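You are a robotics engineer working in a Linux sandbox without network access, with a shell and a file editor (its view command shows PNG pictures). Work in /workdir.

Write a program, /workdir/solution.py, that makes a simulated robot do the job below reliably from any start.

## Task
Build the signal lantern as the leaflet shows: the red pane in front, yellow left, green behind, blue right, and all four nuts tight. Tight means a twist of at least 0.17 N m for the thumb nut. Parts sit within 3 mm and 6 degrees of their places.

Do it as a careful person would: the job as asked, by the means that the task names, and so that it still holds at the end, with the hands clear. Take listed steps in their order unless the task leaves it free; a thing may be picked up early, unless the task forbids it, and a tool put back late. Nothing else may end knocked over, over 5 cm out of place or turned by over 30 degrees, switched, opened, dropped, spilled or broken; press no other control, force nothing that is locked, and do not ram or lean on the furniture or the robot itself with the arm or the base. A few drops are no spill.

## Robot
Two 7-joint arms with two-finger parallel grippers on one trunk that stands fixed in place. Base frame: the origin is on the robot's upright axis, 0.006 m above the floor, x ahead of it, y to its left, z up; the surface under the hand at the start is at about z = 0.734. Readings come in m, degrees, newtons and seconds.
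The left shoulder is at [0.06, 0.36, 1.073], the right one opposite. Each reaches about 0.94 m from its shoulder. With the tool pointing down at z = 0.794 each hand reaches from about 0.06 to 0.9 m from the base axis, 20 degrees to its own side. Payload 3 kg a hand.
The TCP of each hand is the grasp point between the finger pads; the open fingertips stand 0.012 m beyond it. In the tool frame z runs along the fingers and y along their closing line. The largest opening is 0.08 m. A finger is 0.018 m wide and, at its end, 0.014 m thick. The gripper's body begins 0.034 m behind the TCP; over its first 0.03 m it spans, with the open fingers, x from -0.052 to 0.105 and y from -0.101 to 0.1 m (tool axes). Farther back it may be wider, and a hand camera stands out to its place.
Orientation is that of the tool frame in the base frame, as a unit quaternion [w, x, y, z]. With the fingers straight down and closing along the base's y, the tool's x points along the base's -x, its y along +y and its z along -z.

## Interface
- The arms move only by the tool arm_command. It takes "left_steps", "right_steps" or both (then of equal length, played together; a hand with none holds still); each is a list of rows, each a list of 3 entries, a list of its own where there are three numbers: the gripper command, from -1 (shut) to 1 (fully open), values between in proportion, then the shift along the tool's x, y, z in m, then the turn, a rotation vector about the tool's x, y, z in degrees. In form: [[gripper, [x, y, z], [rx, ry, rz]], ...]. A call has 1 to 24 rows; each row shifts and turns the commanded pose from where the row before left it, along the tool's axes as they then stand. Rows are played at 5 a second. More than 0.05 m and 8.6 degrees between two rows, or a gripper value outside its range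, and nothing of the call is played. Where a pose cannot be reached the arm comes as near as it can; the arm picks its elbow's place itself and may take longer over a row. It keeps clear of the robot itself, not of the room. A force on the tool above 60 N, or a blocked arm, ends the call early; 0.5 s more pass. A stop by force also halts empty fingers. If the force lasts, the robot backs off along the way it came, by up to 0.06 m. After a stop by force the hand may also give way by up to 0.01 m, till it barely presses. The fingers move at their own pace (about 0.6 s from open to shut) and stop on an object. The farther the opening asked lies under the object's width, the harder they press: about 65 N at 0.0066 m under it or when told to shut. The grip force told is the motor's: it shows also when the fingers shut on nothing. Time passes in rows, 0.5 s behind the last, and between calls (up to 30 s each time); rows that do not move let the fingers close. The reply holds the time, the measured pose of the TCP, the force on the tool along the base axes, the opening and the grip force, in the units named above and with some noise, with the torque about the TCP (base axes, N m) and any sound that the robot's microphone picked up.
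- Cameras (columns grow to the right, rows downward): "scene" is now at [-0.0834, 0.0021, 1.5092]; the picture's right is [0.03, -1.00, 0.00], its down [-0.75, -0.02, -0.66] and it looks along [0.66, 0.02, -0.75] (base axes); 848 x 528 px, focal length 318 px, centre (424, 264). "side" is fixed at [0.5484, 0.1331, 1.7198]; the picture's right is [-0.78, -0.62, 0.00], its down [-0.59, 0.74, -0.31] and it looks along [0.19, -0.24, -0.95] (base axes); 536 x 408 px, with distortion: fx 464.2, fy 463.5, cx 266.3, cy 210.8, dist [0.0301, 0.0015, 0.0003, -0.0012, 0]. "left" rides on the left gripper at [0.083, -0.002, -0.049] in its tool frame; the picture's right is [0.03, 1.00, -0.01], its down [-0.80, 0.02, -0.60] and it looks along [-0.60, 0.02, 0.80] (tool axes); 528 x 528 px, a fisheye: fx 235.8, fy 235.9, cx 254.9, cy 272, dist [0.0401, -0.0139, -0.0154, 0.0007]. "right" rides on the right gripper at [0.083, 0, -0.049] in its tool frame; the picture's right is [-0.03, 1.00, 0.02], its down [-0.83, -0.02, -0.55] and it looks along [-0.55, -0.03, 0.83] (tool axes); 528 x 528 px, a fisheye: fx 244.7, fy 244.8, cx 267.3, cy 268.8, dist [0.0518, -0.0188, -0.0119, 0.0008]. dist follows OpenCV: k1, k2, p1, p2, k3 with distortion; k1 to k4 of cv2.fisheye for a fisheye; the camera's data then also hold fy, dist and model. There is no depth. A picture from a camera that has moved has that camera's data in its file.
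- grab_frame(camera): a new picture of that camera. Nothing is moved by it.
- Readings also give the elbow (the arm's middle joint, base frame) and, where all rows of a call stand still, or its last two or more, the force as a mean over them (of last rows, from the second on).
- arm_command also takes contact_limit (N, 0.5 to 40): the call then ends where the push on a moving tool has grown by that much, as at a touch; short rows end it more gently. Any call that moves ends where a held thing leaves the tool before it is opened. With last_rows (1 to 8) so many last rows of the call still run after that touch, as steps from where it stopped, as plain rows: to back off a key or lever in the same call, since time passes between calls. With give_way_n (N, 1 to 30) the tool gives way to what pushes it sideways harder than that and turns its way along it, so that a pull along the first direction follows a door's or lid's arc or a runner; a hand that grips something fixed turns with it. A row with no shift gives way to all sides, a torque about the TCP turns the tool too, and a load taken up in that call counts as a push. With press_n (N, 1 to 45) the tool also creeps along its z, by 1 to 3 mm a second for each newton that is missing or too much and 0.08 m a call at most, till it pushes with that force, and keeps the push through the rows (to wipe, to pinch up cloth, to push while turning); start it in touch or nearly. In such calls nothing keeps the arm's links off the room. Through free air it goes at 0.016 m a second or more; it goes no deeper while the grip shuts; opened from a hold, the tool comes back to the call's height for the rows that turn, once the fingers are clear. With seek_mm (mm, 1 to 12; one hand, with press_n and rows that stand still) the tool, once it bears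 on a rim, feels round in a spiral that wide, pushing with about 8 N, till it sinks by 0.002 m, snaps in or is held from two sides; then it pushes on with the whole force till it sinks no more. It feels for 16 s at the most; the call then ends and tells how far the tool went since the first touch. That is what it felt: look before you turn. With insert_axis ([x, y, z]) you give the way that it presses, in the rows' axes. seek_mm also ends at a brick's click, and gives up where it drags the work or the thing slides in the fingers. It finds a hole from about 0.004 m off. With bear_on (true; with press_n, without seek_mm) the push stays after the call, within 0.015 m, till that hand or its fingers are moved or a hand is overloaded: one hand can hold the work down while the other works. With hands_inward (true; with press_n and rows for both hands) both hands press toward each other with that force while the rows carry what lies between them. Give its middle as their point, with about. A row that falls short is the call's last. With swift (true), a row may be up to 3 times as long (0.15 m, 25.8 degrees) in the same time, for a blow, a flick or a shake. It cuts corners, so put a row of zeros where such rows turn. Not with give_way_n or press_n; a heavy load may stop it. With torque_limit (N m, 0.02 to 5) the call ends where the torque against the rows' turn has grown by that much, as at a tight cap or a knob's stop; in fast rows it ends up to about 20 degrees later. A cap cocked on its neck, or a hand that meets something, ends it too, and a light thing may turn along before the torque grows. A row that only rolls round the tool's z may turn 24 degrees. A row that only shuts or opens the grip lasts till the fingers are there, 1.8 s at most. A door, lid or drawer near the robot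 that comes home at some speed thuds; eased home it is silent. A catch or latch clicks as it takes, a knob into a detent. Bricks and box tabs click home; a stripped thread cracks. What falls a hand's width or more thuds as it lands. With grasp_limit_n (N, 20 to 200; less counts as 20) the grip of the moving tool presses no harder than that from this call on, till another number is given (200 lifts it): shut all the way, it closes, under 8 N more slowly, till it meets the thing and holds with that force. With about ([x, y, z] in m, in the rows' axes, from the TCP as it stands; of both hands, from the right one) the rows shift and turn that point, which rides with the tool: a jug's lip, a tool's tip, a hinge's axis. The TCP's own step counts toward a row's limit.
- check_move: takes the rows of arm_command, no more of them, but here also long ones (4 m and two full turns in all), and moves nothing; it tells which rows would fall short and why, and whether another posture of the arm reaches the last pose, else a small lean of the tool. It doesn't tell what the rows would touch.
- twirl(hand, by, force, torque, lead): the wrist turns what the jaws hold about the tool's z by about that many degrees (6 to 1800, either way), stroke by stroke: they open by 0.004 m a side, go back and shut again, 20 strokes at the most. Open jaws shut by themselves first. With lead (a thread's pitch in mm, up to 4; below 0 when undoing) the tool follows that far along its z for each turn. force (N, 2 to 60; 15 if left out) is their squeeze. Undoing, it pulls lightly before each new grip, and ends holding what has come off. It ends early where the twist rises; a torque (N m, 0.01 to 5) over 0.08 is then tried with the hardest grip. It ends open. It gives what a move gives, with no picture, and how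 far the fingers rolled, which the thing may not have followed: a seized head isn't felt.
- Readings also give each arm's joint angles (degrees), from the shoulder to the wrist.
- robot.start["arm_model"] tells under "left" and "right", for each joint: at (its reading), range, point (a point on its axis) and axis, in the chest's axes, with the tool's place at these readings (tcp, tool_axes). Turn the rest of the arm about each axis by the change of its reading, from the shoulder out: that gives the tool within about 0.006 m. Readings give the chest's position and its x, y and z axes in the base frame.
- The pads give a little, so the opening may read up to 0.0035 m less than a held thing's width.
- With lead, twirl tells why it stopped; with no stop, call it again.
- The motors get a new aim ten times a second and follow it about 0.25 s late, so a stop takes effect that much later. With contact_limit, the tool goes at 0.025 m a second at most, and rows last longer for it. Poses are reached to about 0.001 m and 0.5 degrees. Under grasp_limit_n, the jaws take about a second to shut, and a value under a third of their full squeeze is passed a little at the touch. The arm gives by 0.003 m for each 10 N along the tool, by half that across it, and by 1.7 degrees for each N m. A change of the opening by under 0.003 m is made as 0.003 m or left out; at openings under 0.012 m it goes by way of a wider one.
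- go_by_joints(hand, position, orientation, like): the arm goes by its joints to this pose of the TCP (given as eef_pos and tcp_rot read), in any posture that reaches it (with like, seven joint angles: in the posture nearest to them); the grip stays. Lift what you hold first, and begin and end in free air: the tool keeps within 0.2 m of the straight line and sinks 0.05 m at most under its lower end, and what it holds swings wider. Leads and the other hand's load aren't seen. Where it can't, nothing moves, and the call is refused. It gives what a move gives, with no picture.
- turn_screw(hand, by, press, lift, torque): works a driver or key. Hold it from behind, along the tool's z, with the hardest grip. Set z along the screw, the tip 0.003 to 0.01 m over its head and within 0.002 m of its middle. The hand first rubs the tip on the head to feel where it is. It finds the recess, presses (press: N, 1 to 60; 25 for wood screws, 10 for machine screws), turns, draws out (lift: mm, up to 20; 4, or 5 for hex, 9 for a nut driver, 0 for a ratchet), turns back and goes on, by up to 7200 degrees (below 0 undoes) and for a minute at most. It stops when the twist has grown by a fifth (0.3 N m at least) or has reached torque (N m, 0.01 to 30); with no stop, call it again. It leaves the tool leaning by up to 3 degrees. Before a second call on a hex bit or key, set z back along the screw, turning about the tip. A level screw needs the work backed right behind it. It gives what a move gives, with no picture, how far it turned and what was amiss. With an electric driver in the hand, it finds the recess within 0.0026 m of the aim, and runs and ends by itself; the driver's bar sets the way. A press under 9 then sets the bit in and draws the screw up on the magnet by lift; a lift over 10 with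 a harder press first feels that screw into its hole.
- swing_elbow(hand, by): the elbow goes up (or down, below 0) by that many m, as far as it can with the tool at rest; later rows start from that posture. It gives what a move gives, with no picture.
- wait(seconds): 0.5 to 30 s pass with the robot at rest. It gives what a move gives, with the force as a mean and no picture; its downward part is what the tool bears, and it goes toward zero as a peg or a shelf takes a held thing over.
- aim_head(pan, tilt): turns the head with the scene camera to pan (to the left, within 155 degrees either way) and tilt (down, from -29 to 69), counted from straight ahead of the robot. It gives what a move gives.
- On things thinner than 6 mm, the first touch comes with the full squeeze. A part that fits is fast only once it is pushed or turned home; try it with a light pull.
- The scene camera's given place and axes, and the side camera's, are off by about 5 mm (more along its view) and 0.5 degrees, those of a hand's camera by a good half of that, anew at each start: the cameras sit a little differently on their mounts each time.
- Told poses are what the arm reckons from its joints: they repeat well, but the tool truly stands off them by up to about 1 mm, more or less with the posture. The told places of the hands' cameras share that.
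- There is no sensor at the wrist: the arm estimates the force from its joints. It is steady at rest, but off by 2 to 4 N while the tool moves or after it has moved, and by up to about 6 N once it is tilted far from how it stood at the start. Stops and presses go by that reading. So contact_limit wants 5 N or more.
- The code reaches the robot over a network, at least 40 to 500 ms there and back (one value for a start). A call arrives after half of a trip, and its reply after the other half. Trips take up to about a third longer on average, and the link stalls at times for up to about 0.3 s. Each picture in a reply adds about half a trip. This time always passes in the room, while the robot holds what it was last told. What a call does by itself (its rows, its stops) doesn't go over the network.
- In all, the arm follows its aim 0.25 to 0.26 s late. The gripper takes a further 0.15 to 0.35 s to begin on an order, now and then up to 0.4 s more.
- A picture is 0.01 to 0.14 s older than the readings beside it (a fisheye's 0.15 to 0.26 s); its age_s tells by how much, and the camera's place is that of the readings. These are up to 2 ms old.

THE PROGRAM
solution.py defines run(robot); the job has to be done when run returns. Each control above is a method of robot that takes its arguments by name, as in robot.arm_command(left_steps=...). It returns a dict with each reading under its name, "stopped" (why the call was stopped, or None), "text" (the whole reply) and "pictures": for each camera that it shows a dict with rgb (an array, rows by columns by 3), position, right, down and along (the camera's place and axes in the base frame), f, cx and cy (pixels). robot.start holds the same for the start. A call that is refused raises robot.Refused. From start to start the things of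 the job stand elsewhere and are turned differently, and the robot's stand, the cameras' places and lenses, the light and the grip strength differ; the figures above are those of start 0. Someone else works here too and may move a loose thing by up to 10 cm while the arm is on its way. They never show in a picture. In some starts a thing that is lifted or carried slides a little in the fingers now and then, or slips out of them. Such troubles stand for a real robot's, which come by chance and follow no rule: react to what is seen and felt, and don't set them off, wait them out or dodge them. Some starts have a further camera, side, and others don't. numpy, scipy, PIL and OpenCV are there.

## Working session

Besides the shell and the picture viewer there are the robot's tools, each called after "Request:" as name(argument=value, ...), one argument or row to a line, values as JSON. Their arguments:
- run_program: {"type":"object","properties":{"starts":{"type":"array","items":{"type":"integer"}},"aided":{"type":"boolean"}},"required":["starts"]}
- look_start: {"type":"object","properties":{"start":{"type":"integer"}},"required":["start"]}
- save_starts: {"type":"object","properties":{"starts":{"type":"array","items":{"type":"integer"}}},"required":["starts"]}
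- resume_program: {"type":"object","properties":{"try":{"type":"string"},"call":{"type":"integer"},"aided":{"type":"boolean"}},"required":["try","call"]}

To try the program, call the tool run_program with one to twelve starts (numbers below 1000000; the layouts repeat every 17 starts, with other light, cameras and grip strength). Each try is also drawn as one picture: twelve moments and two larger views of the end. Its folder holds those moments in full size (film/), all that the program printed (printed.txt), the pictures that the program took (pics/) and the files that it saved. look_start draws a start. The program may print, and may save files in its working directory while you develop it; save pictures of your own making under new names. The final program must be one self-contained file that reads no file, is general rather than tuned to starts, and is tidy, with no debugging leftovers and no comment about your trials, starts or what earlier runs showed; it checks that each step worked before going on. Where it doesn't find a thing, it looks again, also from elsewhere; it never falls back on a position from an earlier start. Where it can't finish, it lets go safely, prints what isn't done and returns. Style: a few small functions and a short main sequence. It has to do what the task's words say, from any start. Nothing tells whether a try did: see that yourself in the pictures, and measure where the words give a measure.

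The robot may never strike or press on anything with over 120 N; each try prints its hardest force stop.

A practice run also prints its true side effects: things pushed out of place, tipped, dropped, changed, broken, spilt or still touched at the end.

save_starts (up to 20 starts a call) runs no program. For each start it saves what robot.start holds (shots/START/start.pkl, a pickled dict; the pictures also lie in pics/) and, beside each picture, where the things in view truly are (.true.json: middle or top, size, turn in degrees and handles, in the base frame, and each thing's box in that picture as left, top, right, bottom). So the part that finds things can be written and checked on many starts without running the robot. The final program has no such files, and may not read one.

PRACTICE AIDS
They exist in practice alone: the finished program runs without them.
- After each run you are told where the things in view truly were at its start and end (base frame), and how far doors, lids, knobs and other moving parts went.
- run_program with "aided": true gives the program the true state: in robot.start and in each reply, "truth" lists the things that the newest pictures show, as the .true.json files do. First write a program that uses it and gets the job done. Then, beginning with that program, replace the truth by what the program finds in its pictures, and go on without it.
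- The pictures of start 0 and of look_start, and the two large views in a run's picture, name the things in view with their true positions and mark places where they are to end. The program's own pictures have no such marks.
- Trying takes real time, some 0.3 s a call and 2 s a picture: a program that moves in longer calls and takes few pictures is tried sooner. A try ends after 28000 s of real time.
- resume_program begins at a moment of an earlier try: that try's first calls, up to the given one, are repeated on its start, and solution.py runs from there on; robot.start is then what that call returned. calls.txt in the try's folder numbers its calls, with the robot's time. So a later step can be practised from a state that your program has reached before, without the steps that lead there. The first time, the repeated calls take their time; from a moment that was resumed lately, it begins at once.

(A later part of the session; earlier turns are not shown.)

```bash
cd /workdir && ls && wc -l src/*.py dev/*.py && cat mk.sh && cat src/10_geometry.py src/20_camera.py
```

```text
__pycache__
dev
mk.sh
pics
runs
shots
solution.py
src
start0
tools_truth.py
   99 src/10_geometry.py
  295 src/20_camera.py
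  138 src/30_parts.py
  130 src/40_hand.py
  124 src/50_bench.py
  169 src/60_steps.py
   14 dev/d1.py
   47 dev/dbg.py
   73 dev/lib0.py
   23 dev/mont.py
   46 dev/show.py
    8 dev/t1.py
   32 dev/t2.py
   36 dev/t3.py
   14 dev/t4.py
   41 dev/t5.py
   12 dev/t6.py
   32 dev/t7.py
   19 dev/t8.py
 1352 total
#!/bin/bash
# development build: sources plus logging
cd /workdir; cat src/[1-5]*.py dev/dbg.py src/[6-9]*.py $@ > solution.py; python3 -m py_compile solution.py && echo built
import copy
import functools
import itertools

import cv2
import numpy as np
from scipy import ndimage
from scipy.spatial.transform import Rotation

MM = 0.001
UP = np.array([0.0, 0.0, 1.0])
CORNERS = ((1, 1), (-1, 1), (-1, -1), (1, -1))
GAMMA = 1.6
AREA = np.array([(0.28, -0.64), (0.96, 0.6)])  # the part of the table that is searched, x and y

# Colours, by the logarithms of green, red / green and blue / green, counted from the table's.
TINTS = {
    "table": lambda g, r, b: (g > -0.6) & (abs(r + 0.02) < 0.14) & (abs(b - 0.02) < 0.17),
    "dark": lambda g, r, b: (g < -0.4) & (b > 0.03) & (r > -0.05) & (r < 0.4),
    "white": lambda g, r, b: (g > -0.2) & (r > 0.05) & (r < 0.4) & (b > -0.12),
    "brass": lambda g, r, b: (r - b > 0.35) & (b < -0.12) & (r > 0.05) & (r < 0.75),
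    "red": lambda g, r, b: r > 0.62,
    "yellow": lambda g, r, b: (b < -0.45) & (r > 0.1) & (r < 0.72),
    "green": lambda g, r, b: (r + b < -0.32) & (r < 0.08),
    "blue": lambda g, r, b: (b - r > 0.33) & (b > 0.35),
}


class Trouble(Exception):
    """A step has not worked."""


# ---------------------------------------------------------------- geometry

def turn(vector):
    """Rotation matrix of a rotation vector in degrees."""
    return cv2.Rodrigues(np.radians(np.asarray(vector, float)))[0]


def turn_of(matrix):
    return Rotation.from_matrix(matrix).as_rotvec(degrees=True)


def about_z(degrees):
    return turn([0, 0, degrees])


def yaw_of(matrix):
    return np.degrees(np.arctan2(matrix[1, 0], matrix[0, 0]))


def tilt_of(matrix):
    return np.degrees(np.arccos(np.clip(matrix[2, 2], -1, 1)))


def wrap(degrees, period=360):
    return (degrees + period / 2) % period - period / 2


def norm(v):
    return np.linalg.norm(v, axis=-1)


def unit(v):
    return v / (norm(v)[..., None] + 1e-12)


def pointing_down(yaw, pitch=0.0, lean=0.0):
    """Tool axes with the fingers down and the hand's camera looking toward yaw."""
    return about_z(yaw) @ turn([lean, 0, 0]) @ turn([0, 180 - pitch, 0])


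class Pose:
    """Axes R (as columns) and origin p."""

    def __init__(self, R=None, p=(0, 0, 0)):
        self.R = np.eye(3) if R is None else np.array(R, float)
        self.p = np.array(p, float)

    def __matmul__(self, other):
        return Pose(self.R @ other.R, self.R @ other.p + self.p)

    def inverse(self):
        return Pose(self.R.T, -self.R.T @ self.p)

    def outer(self, points):
        return np.asarray(points, float) @ self.R.T + self.p

    def inner(self, points):
        return (np.asarray(points, float) - self.p) @ self.R

    def moved(self, shift=(0, 0, 0), degrees=(0, 0, 0)):
        """Shifted along, and turned in place about, the outer axes."""
        return Pose(turn(degrees) @ self.R, self.p + shift)

    def raised(self, height):
        return Pose(self.R, self.p + height * UP)


# ---------------------------------------------------------------- pictures

class View:
    """A picture, its lens and the pose of its camera."""

    def __init__(self, picture):
        self.rgb = picture["rgb"].astype(np.float32)
        self.focal = np.array([picture["f"], picture.get("fy", picture["f"])])
        self.centre = np.array([picture["cx"], picture["cy"]]) - 0.5
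        self.fisheye = picture["dist"] if picture.get("model") == "fisheye" else None
        u, _, vt = np.linalg.svd(np.column_stack([picture[k] for k in ("right", "down", "along")]))
        self.told = self.pose = Pose(u @ vt, picture["position"])
        self.hand = None
        self.tones = np.log(cv2.GaussianBlur(self.rgb, (0, 0), 0.8) + 10)

    def corrected(self, error):
        other = copy.copy(self)
        other.pose = self.told @ error
        return other

    def pixels(self, points):
        c = self.pose.inner(points)
        if self.fisheye is None:
            gain = 1 / np.maximum(c[..., 2], 1e-6)
        else:
            radius = np.hypot(c[..., 0], c[..., 1]) + 1e-12
            angle = np.minimum(np.arctan2(radius, c[..., 2]), 1.3)
            gain = angle * np.polyval([*self.fisheye[::-1], 1], angle ** 2) / radius
        return self.centre + self.focal * c[..., :2] * gain[..., None]

    def rays(self, pixels):
        xy = (np.asarray(pixels, float) - self.centre) / self.focal
        radius = norm(xy)
        angle = np.arctan(radius)
        if self.fisheye is not None:
            for _ in range(8):
                angle = radius / np.polyval([*self.fisheye[::-1], 1], np.minimum(angle, 1.3) ** 2)
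        rays = np.concatenate([unit(xy) * np.sin(angle)[..., None], np.cos(angle)[..., None]], -1)
        return rays @ self.pose.R.T

    def on_level(self, pixels, z):
        rays = self.rays(pixels)
        return self.pose.p + rays * (z - self.pose.p[2]) / np.minimum(rays[..., 2:], -0.05)

    def colours(self, pixels, image=None, how=cv2.INTER_LINEAR):
        """The picture's values at a 2D array of pixel places."""
        image = self.rgb if image is None else image
        return cv2.remap(image, pixels.astype(np.float32), None, how, borderMode=cv2.BORDER_REPLICATE)

    def balance(self, level):
        """Counts the tones from the table's, so that light and white balance drop out."""
        pixels = np.stack(np.meshgrid(*(np.arange(0, n, 8) for n in self.rgb.shape[1::-1])), -1).reshape(-1, 2)
        points = self.on_level(pixels, level)
        on_table = np.all((points[:, :2] > AREA[0]) & (points[:, :2] < AREA[1]), axis=1) & self.shows(points)
        tones = self.tones[pixels[on_table, 1], pixels[on_table, 0]]
        if len(tones) > 20:
            green = tones @ (-1, 1.5, -0.5)
            self.tones = self.tones - np.median(tones[green >= np.percentile(green, 25)], axis=0)

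    def tinted(self, points, tint):
        """Whether the picture has that tint at a 2D array of points."""
        red, green, blue = np.moveaxis(self.colours(self.pixels(points), self.tones), -1, 0)
        return TINTS[tint](green, red - green, blue - green)

    def shows(self, points, things=()):
        """Which points lie in the picture and behind neither the hand nor one of the things."""
        pixels = self.pixels(points)
        good = np.all((pixels > 5) & (pixels < np.array(self.rgb.shape[1::-1]) - 6), axis=-1)
        if self.fisheye is not None:
            good &= norm(pixels - self.centre) < 0.47 * self.rgb.shape[0]
        for thing in [*things, self.hand]:
            if thing is not None and good.any():
                good[good] = ~thing.hides(points[good], self.pose.p)
        return good


class Shape:
    """A model in mm: solids that hide what is behind them, and edges that show in a picture.

    An edge's tone is the way in which the logarithm of the colour changes toward its inner side.
    Solids without a tone have no edges.
    """

    def __init__(self, spacing=2.0):
        self.spacing = spacing
        self.boxes, self.drums, self.flanks = [], [], []
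        self.samples = np.zeros((0, 6, 3))  # place, direction, inward, tone and the two faces' normals

    def _add(self, *columns):
        self.samples = np.concatenate([self.samples, np.stack(np.broadcast_arrays(*columns), 1)])

    def _between(self, a, b):
        count = max(1, int(norm(b - a) / self.spacing + 0.37))
        return a + np.outer((np.arange(count) + 1) / (count + 1), b - a)

    def _round(self, radius):
        angle = np.linspace(0, 2 * np.pi, max(16, int(6.3 * radius / self.spacing)), endpoint=False)
        return np.column_stack([np.cos(angle), np.sin(angle), 0 * angle])

    def box(self, x, y, half_x, half_y, low, high, tone=None, along=(0, 1, 2), trim=0.0):
        middle, half = np.array([x, y, (low + high) / 2]), np.array([half_x, half_y, (high - low) / 2])
        self.boxes.append((middle - half, middle + half))
        for axis, (i, j) in itertools.product(along if tone is not None else (), CORNERS):
            way, first, second = np.roll(np.eye(3), -axis, 0) * [[1], [i], [j]]
            centre, arm = middle + (first + second) * half, way * (half[axis] - trim)
            self._add(self._between(centre - arm, centre + arm), way, -first - second, tone, first, second)
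        return self

    def drum(self, x, y, radius, low, high, tone=None, ends=(-1, 1)):
        self.drums.append((x, y, radius, low, high))
        if tone is not None:
            self.flanks.append((self._between(np.array([x, y, low]), np.array([x, y, high])), radius, tone))
            self.rims(x, y, radius, low, high, tone, ends)
        return self

    def rims(self, x, y, radius, low, high, tone, ends=(-1, 1), wall=1):
        """The rims of a drum or, with wall = -1, of a hole."""
        out = self._round(radius)
        for end in ends:
            places = np.array([x, y, high if end > 0 else low]) + radius * out
            self._add(places, np.cross(UP, out), -end * UP - wall * out, tone, end * UP, wall * out)
        return self

    def spot(self, radius, z, tone):
        """A round mark about the axis."""
        out = self._round(radius)
        self._add(z * UP + radius * out, np.cross(UP, out), -out, tone, UP, -UP)
        return self

    def patch(self, x, y, half_x, half_y, z, tone, sides=((1, 0), (0, 1), (-1, 0), (0, -1))):
        """A square mark."""
        half = np.array([half_x, half_y, 0])
        for i, j in sides:
            out, way = np.array([i, j, 0.0]), np.array([-j, i, 0.0])
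            centre = np.array([x, y, z]) + out * half
            self._add(self._between(centre - way * half, centre + way * half), way, -out, tone, UP, -UP)
        return self

    def outline(self, eye):
        """Place, direction, inward and tone of the samples that are outlines or marks from eye."""
        facing = np.einsum("nfk,nk->nf", self.samples[:, 4:], eye - self.samples[:, 0]) > 0
        parts = [self.samples[facing[:, 0] != facing[:, 1], :4]]
        for axis, radius, tone in self.flanks:
            offset = (eye - axis[0])[:2]
            spread = np.arccos(min(1.0, radius / (norm(offset) + 1e-9)))
            for angle in np.arctan2(offset[1], offset[0]) + np.array([-spread, spread]):
                out = np.array([np.cos(angle), np.sin(angle), 0])
                parts.append(np.stack(np.broadcast_arrays(axis + radius * out, UP, -out, tone), 1))
        return np.concatenate(parts).transpose(1, 0, 2)

    def hides(self, points, eye, margin):
        """Which lines of sight from eye to the points pass through a solid grown by margin."""
        way = points - eye
        way[np.abs(way) < 1e-9] = 1e-9
        hidden = np.zeros(len(points), bool)
        for low, high in np.array(self.boxes, float):
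            a, b = (low - margin - eye) / way, (high + margin - eye) / way
            hidden |= np.maximum(np.minimum(a, b).max(1), 0) < np.minimum(np.maximum(a, b).min(1), 1)
        flat = (way[:, :2] ** 2).sum(1)
        for x, y, radius, low, high in self.drums:
            offset = eye[:2] - (x, y)
            middle = -(way[:, :2] @ offset) / flat
            half = np.sqrt(np.maximum(middle ** 2 - (offset @ offset - (radius + margin) ** 2) / flat, 0))
            a, b = (low - margin - eye[2]) / way[:, 2], (high + margin - eye[2]) / way[:, 2]
            enter = np.maximum(np.maximum(middle - half, np.minimum(a, b)), 0)
            hidden |= enter < np.minimum(np.minimum(middle + half, np.maximum(a, b)), 1)
        return hidden

    def distance(self, points):
        """From each point to the nearest solid."""
        gaps = [norm(np.maximum(np.maximum(low - points, points - high), 0))
                for low, high in np.array(self.boxes, float)]
        for x, y, radius, low, high in self.drums:
            across = np.maximum(norm(points[:, :2] - (x, y)) - radius, 0)
            gaps.append(np.hypot(across, np.maximum(np.maximum(low - points[:, 2], points[:, 2] - high), 0)))
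        return np.min(gaps, axis=0)

    def frame(self):
        """Points along all edges of the solids."""
        wires = Shape(6.0)
        for low, high in self.boxes:
            wires.box(*((low + high) / 2)[:2], *((high - low) / 2)[:2], low[2], high[2], STEEL, trim=-3)
        for drum in self.drums:
            wires.rims(*drum, STEEL)
        return wires.samples[:, 0]


class Thing:
    """A shape at a pose; size is the length in m of one model mm."""

    def __init__(self, name, shape, pose, size=MM):
        self.name, self.shape, self.pose, self.size = name, shape, pose, size

    def at(self, pose):
        return Thing(self.name, self.shape, pose, self.size)

    def point(self, local):
        return self.pose.outer(np.asarray(local, float) * self.size)

    def local(self, points):
        return self.pose.inner(points) / self.size

    def hides(self, points, eye, margin=0.8):
        return self.shape.hides(self.local(points), self.local(eye), margin)

    def distance(self, points):
        return self.shape.distance(self.local(points)) * self.size

    def gap(self, others):
        """The least distance to any of the other things."""
        own = self.point(self.shape.frame)
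        return min([min(other.distance(own).min(), self.distance(other.point(other.shape.frame)).min())
                    for other in others], default=1.0)


class Outline:
    """The samples of a thing's edges that a view can show, with their inward normals in the picture."""

    def __init__(self, view, thing, others):
        local, ways, inward, tone = thing.shape.outline(thing.local(view.pose.p))
        points = thing.point(local)
        pixels = view.pixels(points)
        along = view.pixels(thing.point(local + 0.1 * ways)) - pixels
        normal = unit(along[:, ::-1] * (1, -1))
        normal[((view.pixels(thing.point(local + 0.1 * inward)) - pixels) * normal).sum(1) < 0] *= -1
        length = norm(along) * 10 * thing.shape.spacing
        own = ~thing.hides(points, view.pose.p, -0.05) & (length > 0.2)
        keep = own & view.shows(points, others)
        self.local, self.pixels, self.normal, self.tone = local[keep], pixels[keep], normal[keep], tone[keep]
        self.share = np.minimum(length[keep] / 3, 1)
        self.visible = keep.sum() / max(own.sum(), 1)


class Edges(Outline):
    """Where the picture shows those edges, searched within reach pixels of the model's."""

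    def __init__(self, view, thing, others, reach):
        super().__init__(view, thing, others)
        self.offset, self.strength = self._search(view, reach) if len(self.local) else np.zeros((2, 0))
        self.found = self.pixels + self.offset[:, None] * self.normal
        self.weight = self.share * np.clip((self.strength - 3) / 15, 0, 1)

    def _search(self, view, reach):
        steps = np.arange(-reach - 3, reach + 3.1, 0.5)
        places = self.pixels[:, None] + steps[None, :, None] * self.normal[:, None]
        along = self.normal[:, None, ::-1] * (1, -1)
        profile = np.maximum(sum(view.colours(places + k * along, how=cv2.INTER_CUBIC) for k in (-1, 0, 1)) / 3, 0)
        change = ndimage.gaussian_filter1d(np.log(profile + 10), 1.5, axis=1, order=1)
        level = profile.mean(axis=(1, 2), keepdims=True) + 10
        light = level / GAMMA * (profile / level) ** GAMMA  # a lens blurs light, not grey values
        slope = 2 * norm(ndimage.gaussian_filter1d(light, 1.2, axis=1, order=1))
        peak = (slope >= np.roll(slope, 1, 1)) & (slope > np.roll(slope, -1, 1)) & (np.abs(steps) <= reach)
        peak &= (change * self.tone[:, None]).sum(2) >= 0
        best = np.argmax(peak * slope * np.exp(-(steps / reach) ** 2), axis=1).clip(1, len(steps) - 2)
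        rows = np.arange(len(best))
        before, top, after = (slope[rows, best + k] for k in (-1, 0, 1))
        between = 0.5 * (after - before) / np.maximum(2 * top - before - after, 1e-6)
        return steps[best] + 0.5 * between.clip(-1, 1), top * peak[rows, best]

    def misses(self, view, thing):
        return ((view.pixels(thing.point(self.local)) - self.found) * self.normal).sum(1)


def agreement(edges, within=1.0):
    """The part of the model's visible edges that the pictures bear out."""
    hit = sum((e.share * (e.strength > 6) * (np.abs(e.offset) < within)).sum() for e in edges)
    return hit / max(sum(e.share.sum() for e in edges), 5)


def fit(sightings, spread, reaches=(5, 3, 2, 1.5), start=None):
    """The numbers x for which the (view, thing, others) of sightings(x) match their pictures best.

    spread is how far each number is expected to lie from zero. Also gives the edges found.
    """
    spread = np.asarray(spread, float)
    x = np.zeros(len(spread)) if start is None else np.array(start, float)
    for reach in reaches:
        edges = [Edges(*sighting, reach) for sighting in sightings(x)]

        def misses(values):
            return np.concatenate([e.misses(*s[:2]) for e, s in zip(edges, sightings(values))])

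        now = misses(x)
        slopes = np.column_stack([(misses(x + 1e-3 * step) - now) / 1e-3 for step in np.diag(spread)])
        trust = np.concatenate([e.weight for e in edges])
        change = np.zeros(len(x))
        for width in np.geomspace(reach, 0.3 * reach, 8):
            weight = trust / (1 + ((now + slopes @ change) / width) ** 2) ** 2
            weighted = slopes.T * weight
            change = -np.linalg.solve(weighted @ slopes + np.eye(len(x)), weighted @ now + x / spread)
        x = x + change * spread
    return x, [Edges(*sighting, 2.5) for sighting in sightings(x)]
```

```bash
cd /workdir && cat src/30_parts.py src/40_hand.py
```

```text
# ---------------------------------------------------------------- the kit, in model mm

DARK, BRASS, WAX, STEEL = np.array([(-0.3, -0.5, -0.2), (0.7, 0.3, -1), (1.6, -1, 0), (0, 0, 0)])
GLASS = {"red": (1, -0.8, -0.2), "yellow": (0.5, 0.5, -1), "green": (-0.6, 1, -0.5), "blue": (-0.5, -0.5, 1)}
PLATE, PLATE_TOP, ROD, STUD_TOP = 63.5, 13.1, 48.1, 128.0
POST_TOP, ROOF_TOP, RACK_FLOOR = 114.1, 116.1, 6.0


def circle(radius, z, count):
    angle = np.linspace(0, 2 * np.pi, count, endpoint=False)
    return np.column_stack([radius * np.cos(angle), radius * np.sin(angle), z + 0 * angle])


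def base_shape():
    """The FRONT label lies toward -y."""
    shape = Shape(2.5).box(0, 0, PLATE, PLATE, 1.9, PLATE_TOP, DARK, (0, 1), 2)
    for i, j in CORNERS:
        shape.box(i * ROD, j * ROD, 3.7, 3.7, PLATE_TOP, 110, STEEL, (2,))
        shape.drum(i * ROD, j * ROD, 2.5, 110, STUD_TOP)
    shape.drum(0, 0, 24.2, PLATE_TOP, 26.4).spot(24.2, 26.5, -DARK).spot(21.4, 26.5, DARK)
    return shape.patch(0, -57.2, 27.2, 5, PLATE_TOP, -DARK, ((1, 0), (0, 1), (-1, 0)))


def roof_shape():
    """The loop on the chimney lies along x."""
    shape = Shape(2.0).box(0, 0, PLATE, PLATE, 0, 2, DARK, (0, 1), 1)
    shape.drum(0, 0, 36, 2, 8).drum(0, 0, 28, 8, 16).drum(0, 0, 20, 16, 41).drum(0, 0, 22.5, 40, 45)
    shape.drum(0, 0, 14, 45, 50).box(0, 0, 12, 2, 50, 72.3)
    for i, j in CORNERS:
        shape.rims(i * ROD, j * ROD, 3, 0, 2, DARK, wall=-1)
    return shape


class Kind:
    """How one sort of part looks and is held.

    core: points that show its tint however it is turned about z; repeat: degrees after which its
    outline is the same (0 if round); mark: points and tint that tell such turns apart; same: degrees
    after which it fits its place again; holds: places for the TCP; width: between the pads there.
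    """

    def __init__(self, shape, tint, core, repeat, holds, width, floor=0.0, mark=None, same=None):
        self.shape, self.tint, self.core, self.repeat = shape, tint, np.array(core, float), repeat
        self.holds, self.width, self.floor, self.mark = np.array(holds, float), width, floor, mark
        self.same = repeat if same is None else same


KINDS = {
    "base": Kind(base_shape(), "dark", circle(40, PLATE_TOP, 8), 90,
                 [(i * ROD, j * ROD, 101) for i, j in CORNERS], 7.4,
                 mark=([(x, -57.5, PLATE_TOP) for x in range(-24, 25, 3)], "white")),
    "roof": Kind(roof_shape(), "dark", circle(48, 2, 8), 90, [(0, 0, 43)], 44,
                 mark=(circle(10.3, 0, 16)[:9, [0, 2, 1]] + (0, 0, 60.3), "brass"), same=180),
    "candle": Kind(Shape().drum(0, 0, 19.1, 0, 50.4, WAX), "white", circle(10, 50, 4), 0, [(0, 0, 43)], 38.2),
    "post": Kind(Shape().box(0, 0, 10.45, 10.45, 0, 101, BRASS).patch(0, 0, 4.05, 4.05, 101, DARK), "brass",
                 [(0, 0, 45), (0, 0, 65), *circle(7, 80, 4), *circle(7, 92, 4)], 90, [(0, 0, 90)], 21,
                 RACK_FLOOR),
    "nut": Kind(Shape(1.0).drum(0, 0, 11.3, 4.5, 13, BRASS).drum(0, 0, 6, 0, 4.5).spot(2.4, 14.3, DARK), "brass",
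                circle(7, 13, 6), 0, [(0, 0, 14.5)], 22.5),
    **{colour: Kind(Shape().box(0, 0, 40.35, 1.45, 0, 99, np.array(tone), (0, 2), 3), colour,
                    [(0, 0, 70), (0, 0, 80), (0, 0, 90)], 180, [(0, 0, 90)], 3, RACK_FLOOR)
       for colour, tone in GLASS.items()},
}
RACKS = {"post rack": Shape().box(0, 0, 103.7, 27, 0, 23), "pane rack": Shape().box(0, 0, 107.7, 46.3, 0, 25)}


# ---------------------------------------------------------------- finding things

def grid(low, high, step, z):
    return np.stack(np.meshgrid(np.arange(low[0], high[0], step), np.arange(low[1], high[1], step), [z],
                                indexing="ij"), -1)[:, :, 0]


def tint_share(views, points, tint, others=()):
    """For each row of points, the part of their sightings that has the tint."""
    seen = [view.shows(points, others) for view in views]
    hits = sum((view.tinted(points, tint) & shown).sum(-1) for view, shown in zip(views, seen))
    return hits / np.maximum(sum(shown.sum(-1) for shown in seen), 0.6 * points.shape[1])


def contrast(views, thing, shifts, others):
    """From 0 to 1 for each shift of the thing: how well its outline stands out in the pictures."""
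    total, count = np.zeros(len(shifts)), 0.0
    for view in views:
        outline = Outline(view, thing, others)
        some = np.flatnonzero(outline.tone.any(1))
        if outline.visible < 0.3 or len(some) < 8:
            continue
        some = some[::1 + len(some) // 70]
        pixels = view.pixels(thing.point(outline.local[some]) + shifts[:, None])
        inner, outer = (view.colours(pixels + k * outline.normal[some], view.tones) for k in (1.5, -1.5))
        change = ((inner - outer) * outline.tone[some]).sum(-1)
        total += outline.visible * np.average(np.clip(change / 0.25, -0.5, 1), axis=1, weights=outline.share[some])
        count += outline.visible
    return total / max(count, 0.6)


def refine(thing, views, others=(), spread=(4, 4, 0.01, 0.01, 0.01, 5), reaches=(4, 2.5, 1.5, 1.5)):
    """The thing moved to where the pictures show it, and how well they bear it out."""
    def moved(x):
        return thing.at(thing.pose.moved(x[:3] * MM, x[3:]))

    x, edges = fit(lambda x: [(view, moved(x), others) for view in views], spread, reaches)
    return moved(x), agreement(edges)


def faced(thing, views):
    """The thing turned so that its mark lies where the pictures show it, and by how much that wins."""
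    points, tint = KINDS[thing.name].mark
    turned = [thing.at(thing.pose @ Pose(about_z(90 * k))) for k in range(4)]
    shares = tint_share(views, np.array([t.point(points) for t in turned]), tint)
    return turned[np.argmax(shares)], np.diff(np.sort(shares)[[1, 3]])[0]


def search(model, views, others, low, high, repeat):
    """The likeliest poses of the model, turned about z and shifted into a rectangle, best first."""
    kind = KINDS[model.name]
    spots, core = grid(low, high, 2.5 * MM, 0), model.point(kind.core)
    hits = sum(view.tinted(spots + point, kind.tint).astype(int) for view in views for point in core[::2])
    spots = spots[hits >= 2]
    if not len(spots):
        return []
    shares = np.concatenate([tint_share(views, some[:, None] + core, kind.tint, others)
                             for some in np.array_split(spots, 1 + len(spots) // 20000)])
    spots = spots[shares >= max(0.3, 0.6 * shares.max())]
    tiles = np.floor(spots[:, :2] / 0.03) @ (1000, 1)
    found = []
    for tile in np.unique(tiles):
        some = spots[tiles == tile]
        middle = some.mean(0)
        near = sorted(views, key=lambda view: norm(view.pose.p[:2] - middle[:2]))[:3]
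        things = [model.at(Pose(about_z(yaw), middle) @ model.pose) for yaw in np.arange(0, repeat or 1, 5)]
        scores = np.array([contrast(near, thing, some - middle, others) for thing in things])
        which, where = np.unravel_index(np.argmax(scores), scores.shape)
        found.append((scores.max(), things[which].at(things[which].pose.moved(some[where] - middle)), near))
    return sorted(found, key=lambda entry: -entry[0])


# ---------------------------------------------------------------- the hands

STILL = [0.0, 0.0, 0.0]


def gripper_shape(opening, camera=None):
    """The gripper in mm in the tool's frame; with the camera's place also the camera and the wrist."""
    shape = Shape().box(0, 0, 21, 103, -100, -33)
    for side in (-1, 1):
        shape.box(0, side * (opening / 2 + 7), 9.5, 7.5, -9, 12)
        shape.box(0, side * (opening / 2 + 14), 10.5, 7, -20, -5)
        shape.box(0, side * (opening / 2 + 19), 11, 8, -35, -18)
    if camera is not None:
        shape.box(camera[0] + 6, camera[1], 21, 17, camera[2] - 32, camera[2] + 8)
        shape.box(50, 0, 30, 12, -100, -65).box(-36, 0, 16, 22, -90, -42)
        shape.drum(0, 0, 34, -106, -70).drum(0, 0, 60, -250, -106)
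    return shape


class Hand:
    """One arm with its gripper and camera. held is the part in it, posed in the tool's frame."""

    def __init__(self, robot, side):
        self.robot, self.side = robot, side
        self.sign = 1 if side == "left" else -1
        self.shoulder = np.add(robot.start["chest position"], robot.start["arm_model"][side]["point"][0])
        self.read(robot.start)
        self.aim, self.width = self.pose, self.opening
        self.camera_error, self.held = Pose(), None
        self.camera = self.pose.inner(robot.start["pictures"][side]["position"])

    def read(self, reply):
        w, x, y, z = reply[self.side + "_tcp_rot"]
        self.pose = Pose(Rotation.from_quat([x, y, z, w]).as_matrix(), reply[self.side + "_eef_pos"])
        self.force = np.array(reply[self.side + "_ft_force"])
        self.torque = np.array(reply[self.side + "_ft_torque"])
        self.opening = reply[self.side + "_opening"]
        self.reply = reply

    def look(self):
        view = View(self.robot.grab_frame(camera=self.side)["pictures"][self.side])
        view.hand = Thing("hand", gripper_shape(self.opening / MM), self.pose)
        return view.corrected(self.camera_error)

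    def body(self, pose, opening):
        return Thing("hand", gripper_shape(opening / MM, self.camera / MM), pose)

    def load(self):
        """The held part where it now is."""
        return self.held.at(self.pose @ self.held.pose)

    def heading(self, pose):
        """The tool's yaw, counted so that it lies nearest to the middle of the last joint's range."""
        middle = np.degrees(np.arctan2(*(pose.p - self.shoulder)[1::-1])) - self.sign * 45
        offset = wrap(np.degrees(np.arctan2(-pose.R[0, 1], pose.R[1, 1])) - middle)
        return middle + offset, offset

    def spare(self, pose):
        """How much farther the arm could stretch at that pose."""
        wrist = pose.p - 0.207 * pose.R[:, 2] - self.shoulder
        along = wrist @ pose.R[:, 2]
        return 0.719 - np.hypot(norm(wrist - along * pose.R[:, 2]) - 0.088, along)

    def reaches(self, pose, spare=0.005):
        return self.spare(pose) > spare and abs(self.heading(pose)[1]) < 140

    def within_reach(self, pose, spare=0.005):
        """The pose, drawn toward the shoulder as far as needed."""
        while self.spare(pose) < spare:
            pose = pose.moved(0.002 * unit((self.shoulder - pose.p) * (1, 1, 0.05)))
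        return pose

    def rows_to(self, target, speed):
        """Rows along a straight line, turning the way round that the last joint allows."""
        start = self.aim
        yaw = self.heading(target)[0] - self.heading(start)[0]
        rest = turn_of((about_z(yaw) @ start.R).T @ target.R)
        count = int(max(norm(target.p - start.p) / (speed / 5), (abs(yaw) + norm(rest)) / 8.4)) + 1
        rows = []
        for part in np.arange(1, count + 1) / count:
            pose = Pose(about_z(yaw * part) @ start.R @ turn(rest * part), start.p + part * (target.p - start.p))
            step = self.aim.inverse() @ pose
            rows.append([self.width / 0.04 - 1, step.p.tolist(), turn_of(step.R).tolist()])
            self.aim = pose
        return rows

    def play(self, rows, **options):
        """Plays the rows and tells whether all of them ran."""
        for first in range(0, len(rows), 24):
            self.read(self.robot.arm_command(**{self.side + "_steps": rows[first:first + 24]}, **options))
            if self.reply["stopped"]:
                self.aim = self.pose
                return False
        return True

    def pause(self, count=2):
        return [[self.width / 0.04 - 1, STILL, STILL]] * count

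    def go(self, *targets, speed=0.22):
        """Moves through free air."""
        if norm(self.aim.p - self.pose.p) > 2 * MM or norm(turn_of(self.aim.R.T @ self.pose.R)) > 1:
            self.aim = self.pose
        rows = [row for target in targets for row in self.rows_to(target, speed)]
        if not self.play(rows + self.pause(1)):
            raise Trouble(f"the {self.side} hand was stopped: {self.reply['stopped']}")

    def feel(self, target, speed, limit=7):
        """Moves until the push grows by limit; tells whether it got all the way."""
        return self.play(self.rows_to(target, speed), contact_limit=limit)

    def travel(self, target, height):
        """Up to the height, across, and down to the target."""
        ends = [self.within_reach(pose.raised(max(height - pose.p[2], 0))) for pose in (self.aim, target)]
        self.go(*ends, target)

    def settle(self, target, within=0.25 * MM):
        """Comes to rest close to the target; the joints stick, so each correction takes a new run-up."""
        aim = target
        for _ in range(7):
            self.go(aim.moved((-2.5 * MM, self.sign * 2.5 * MM, 3 * MM)), aim)
            miss, twist = target.p - self.pose.p, turn_of(target.R @ self.pose.R.T)
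            if norm(miss[:2]) < within and abs(miss[2]) < 0.8 * MM and norm(twist) < 0.3:
                break
            aim = aim.moved(0.8 * miss, 0.7 * twist)

    def jaws(self, width, **options):
        self.width = float(np.clip(width, 0, 0.08))
        self.play(self.pause(2), **options)
```

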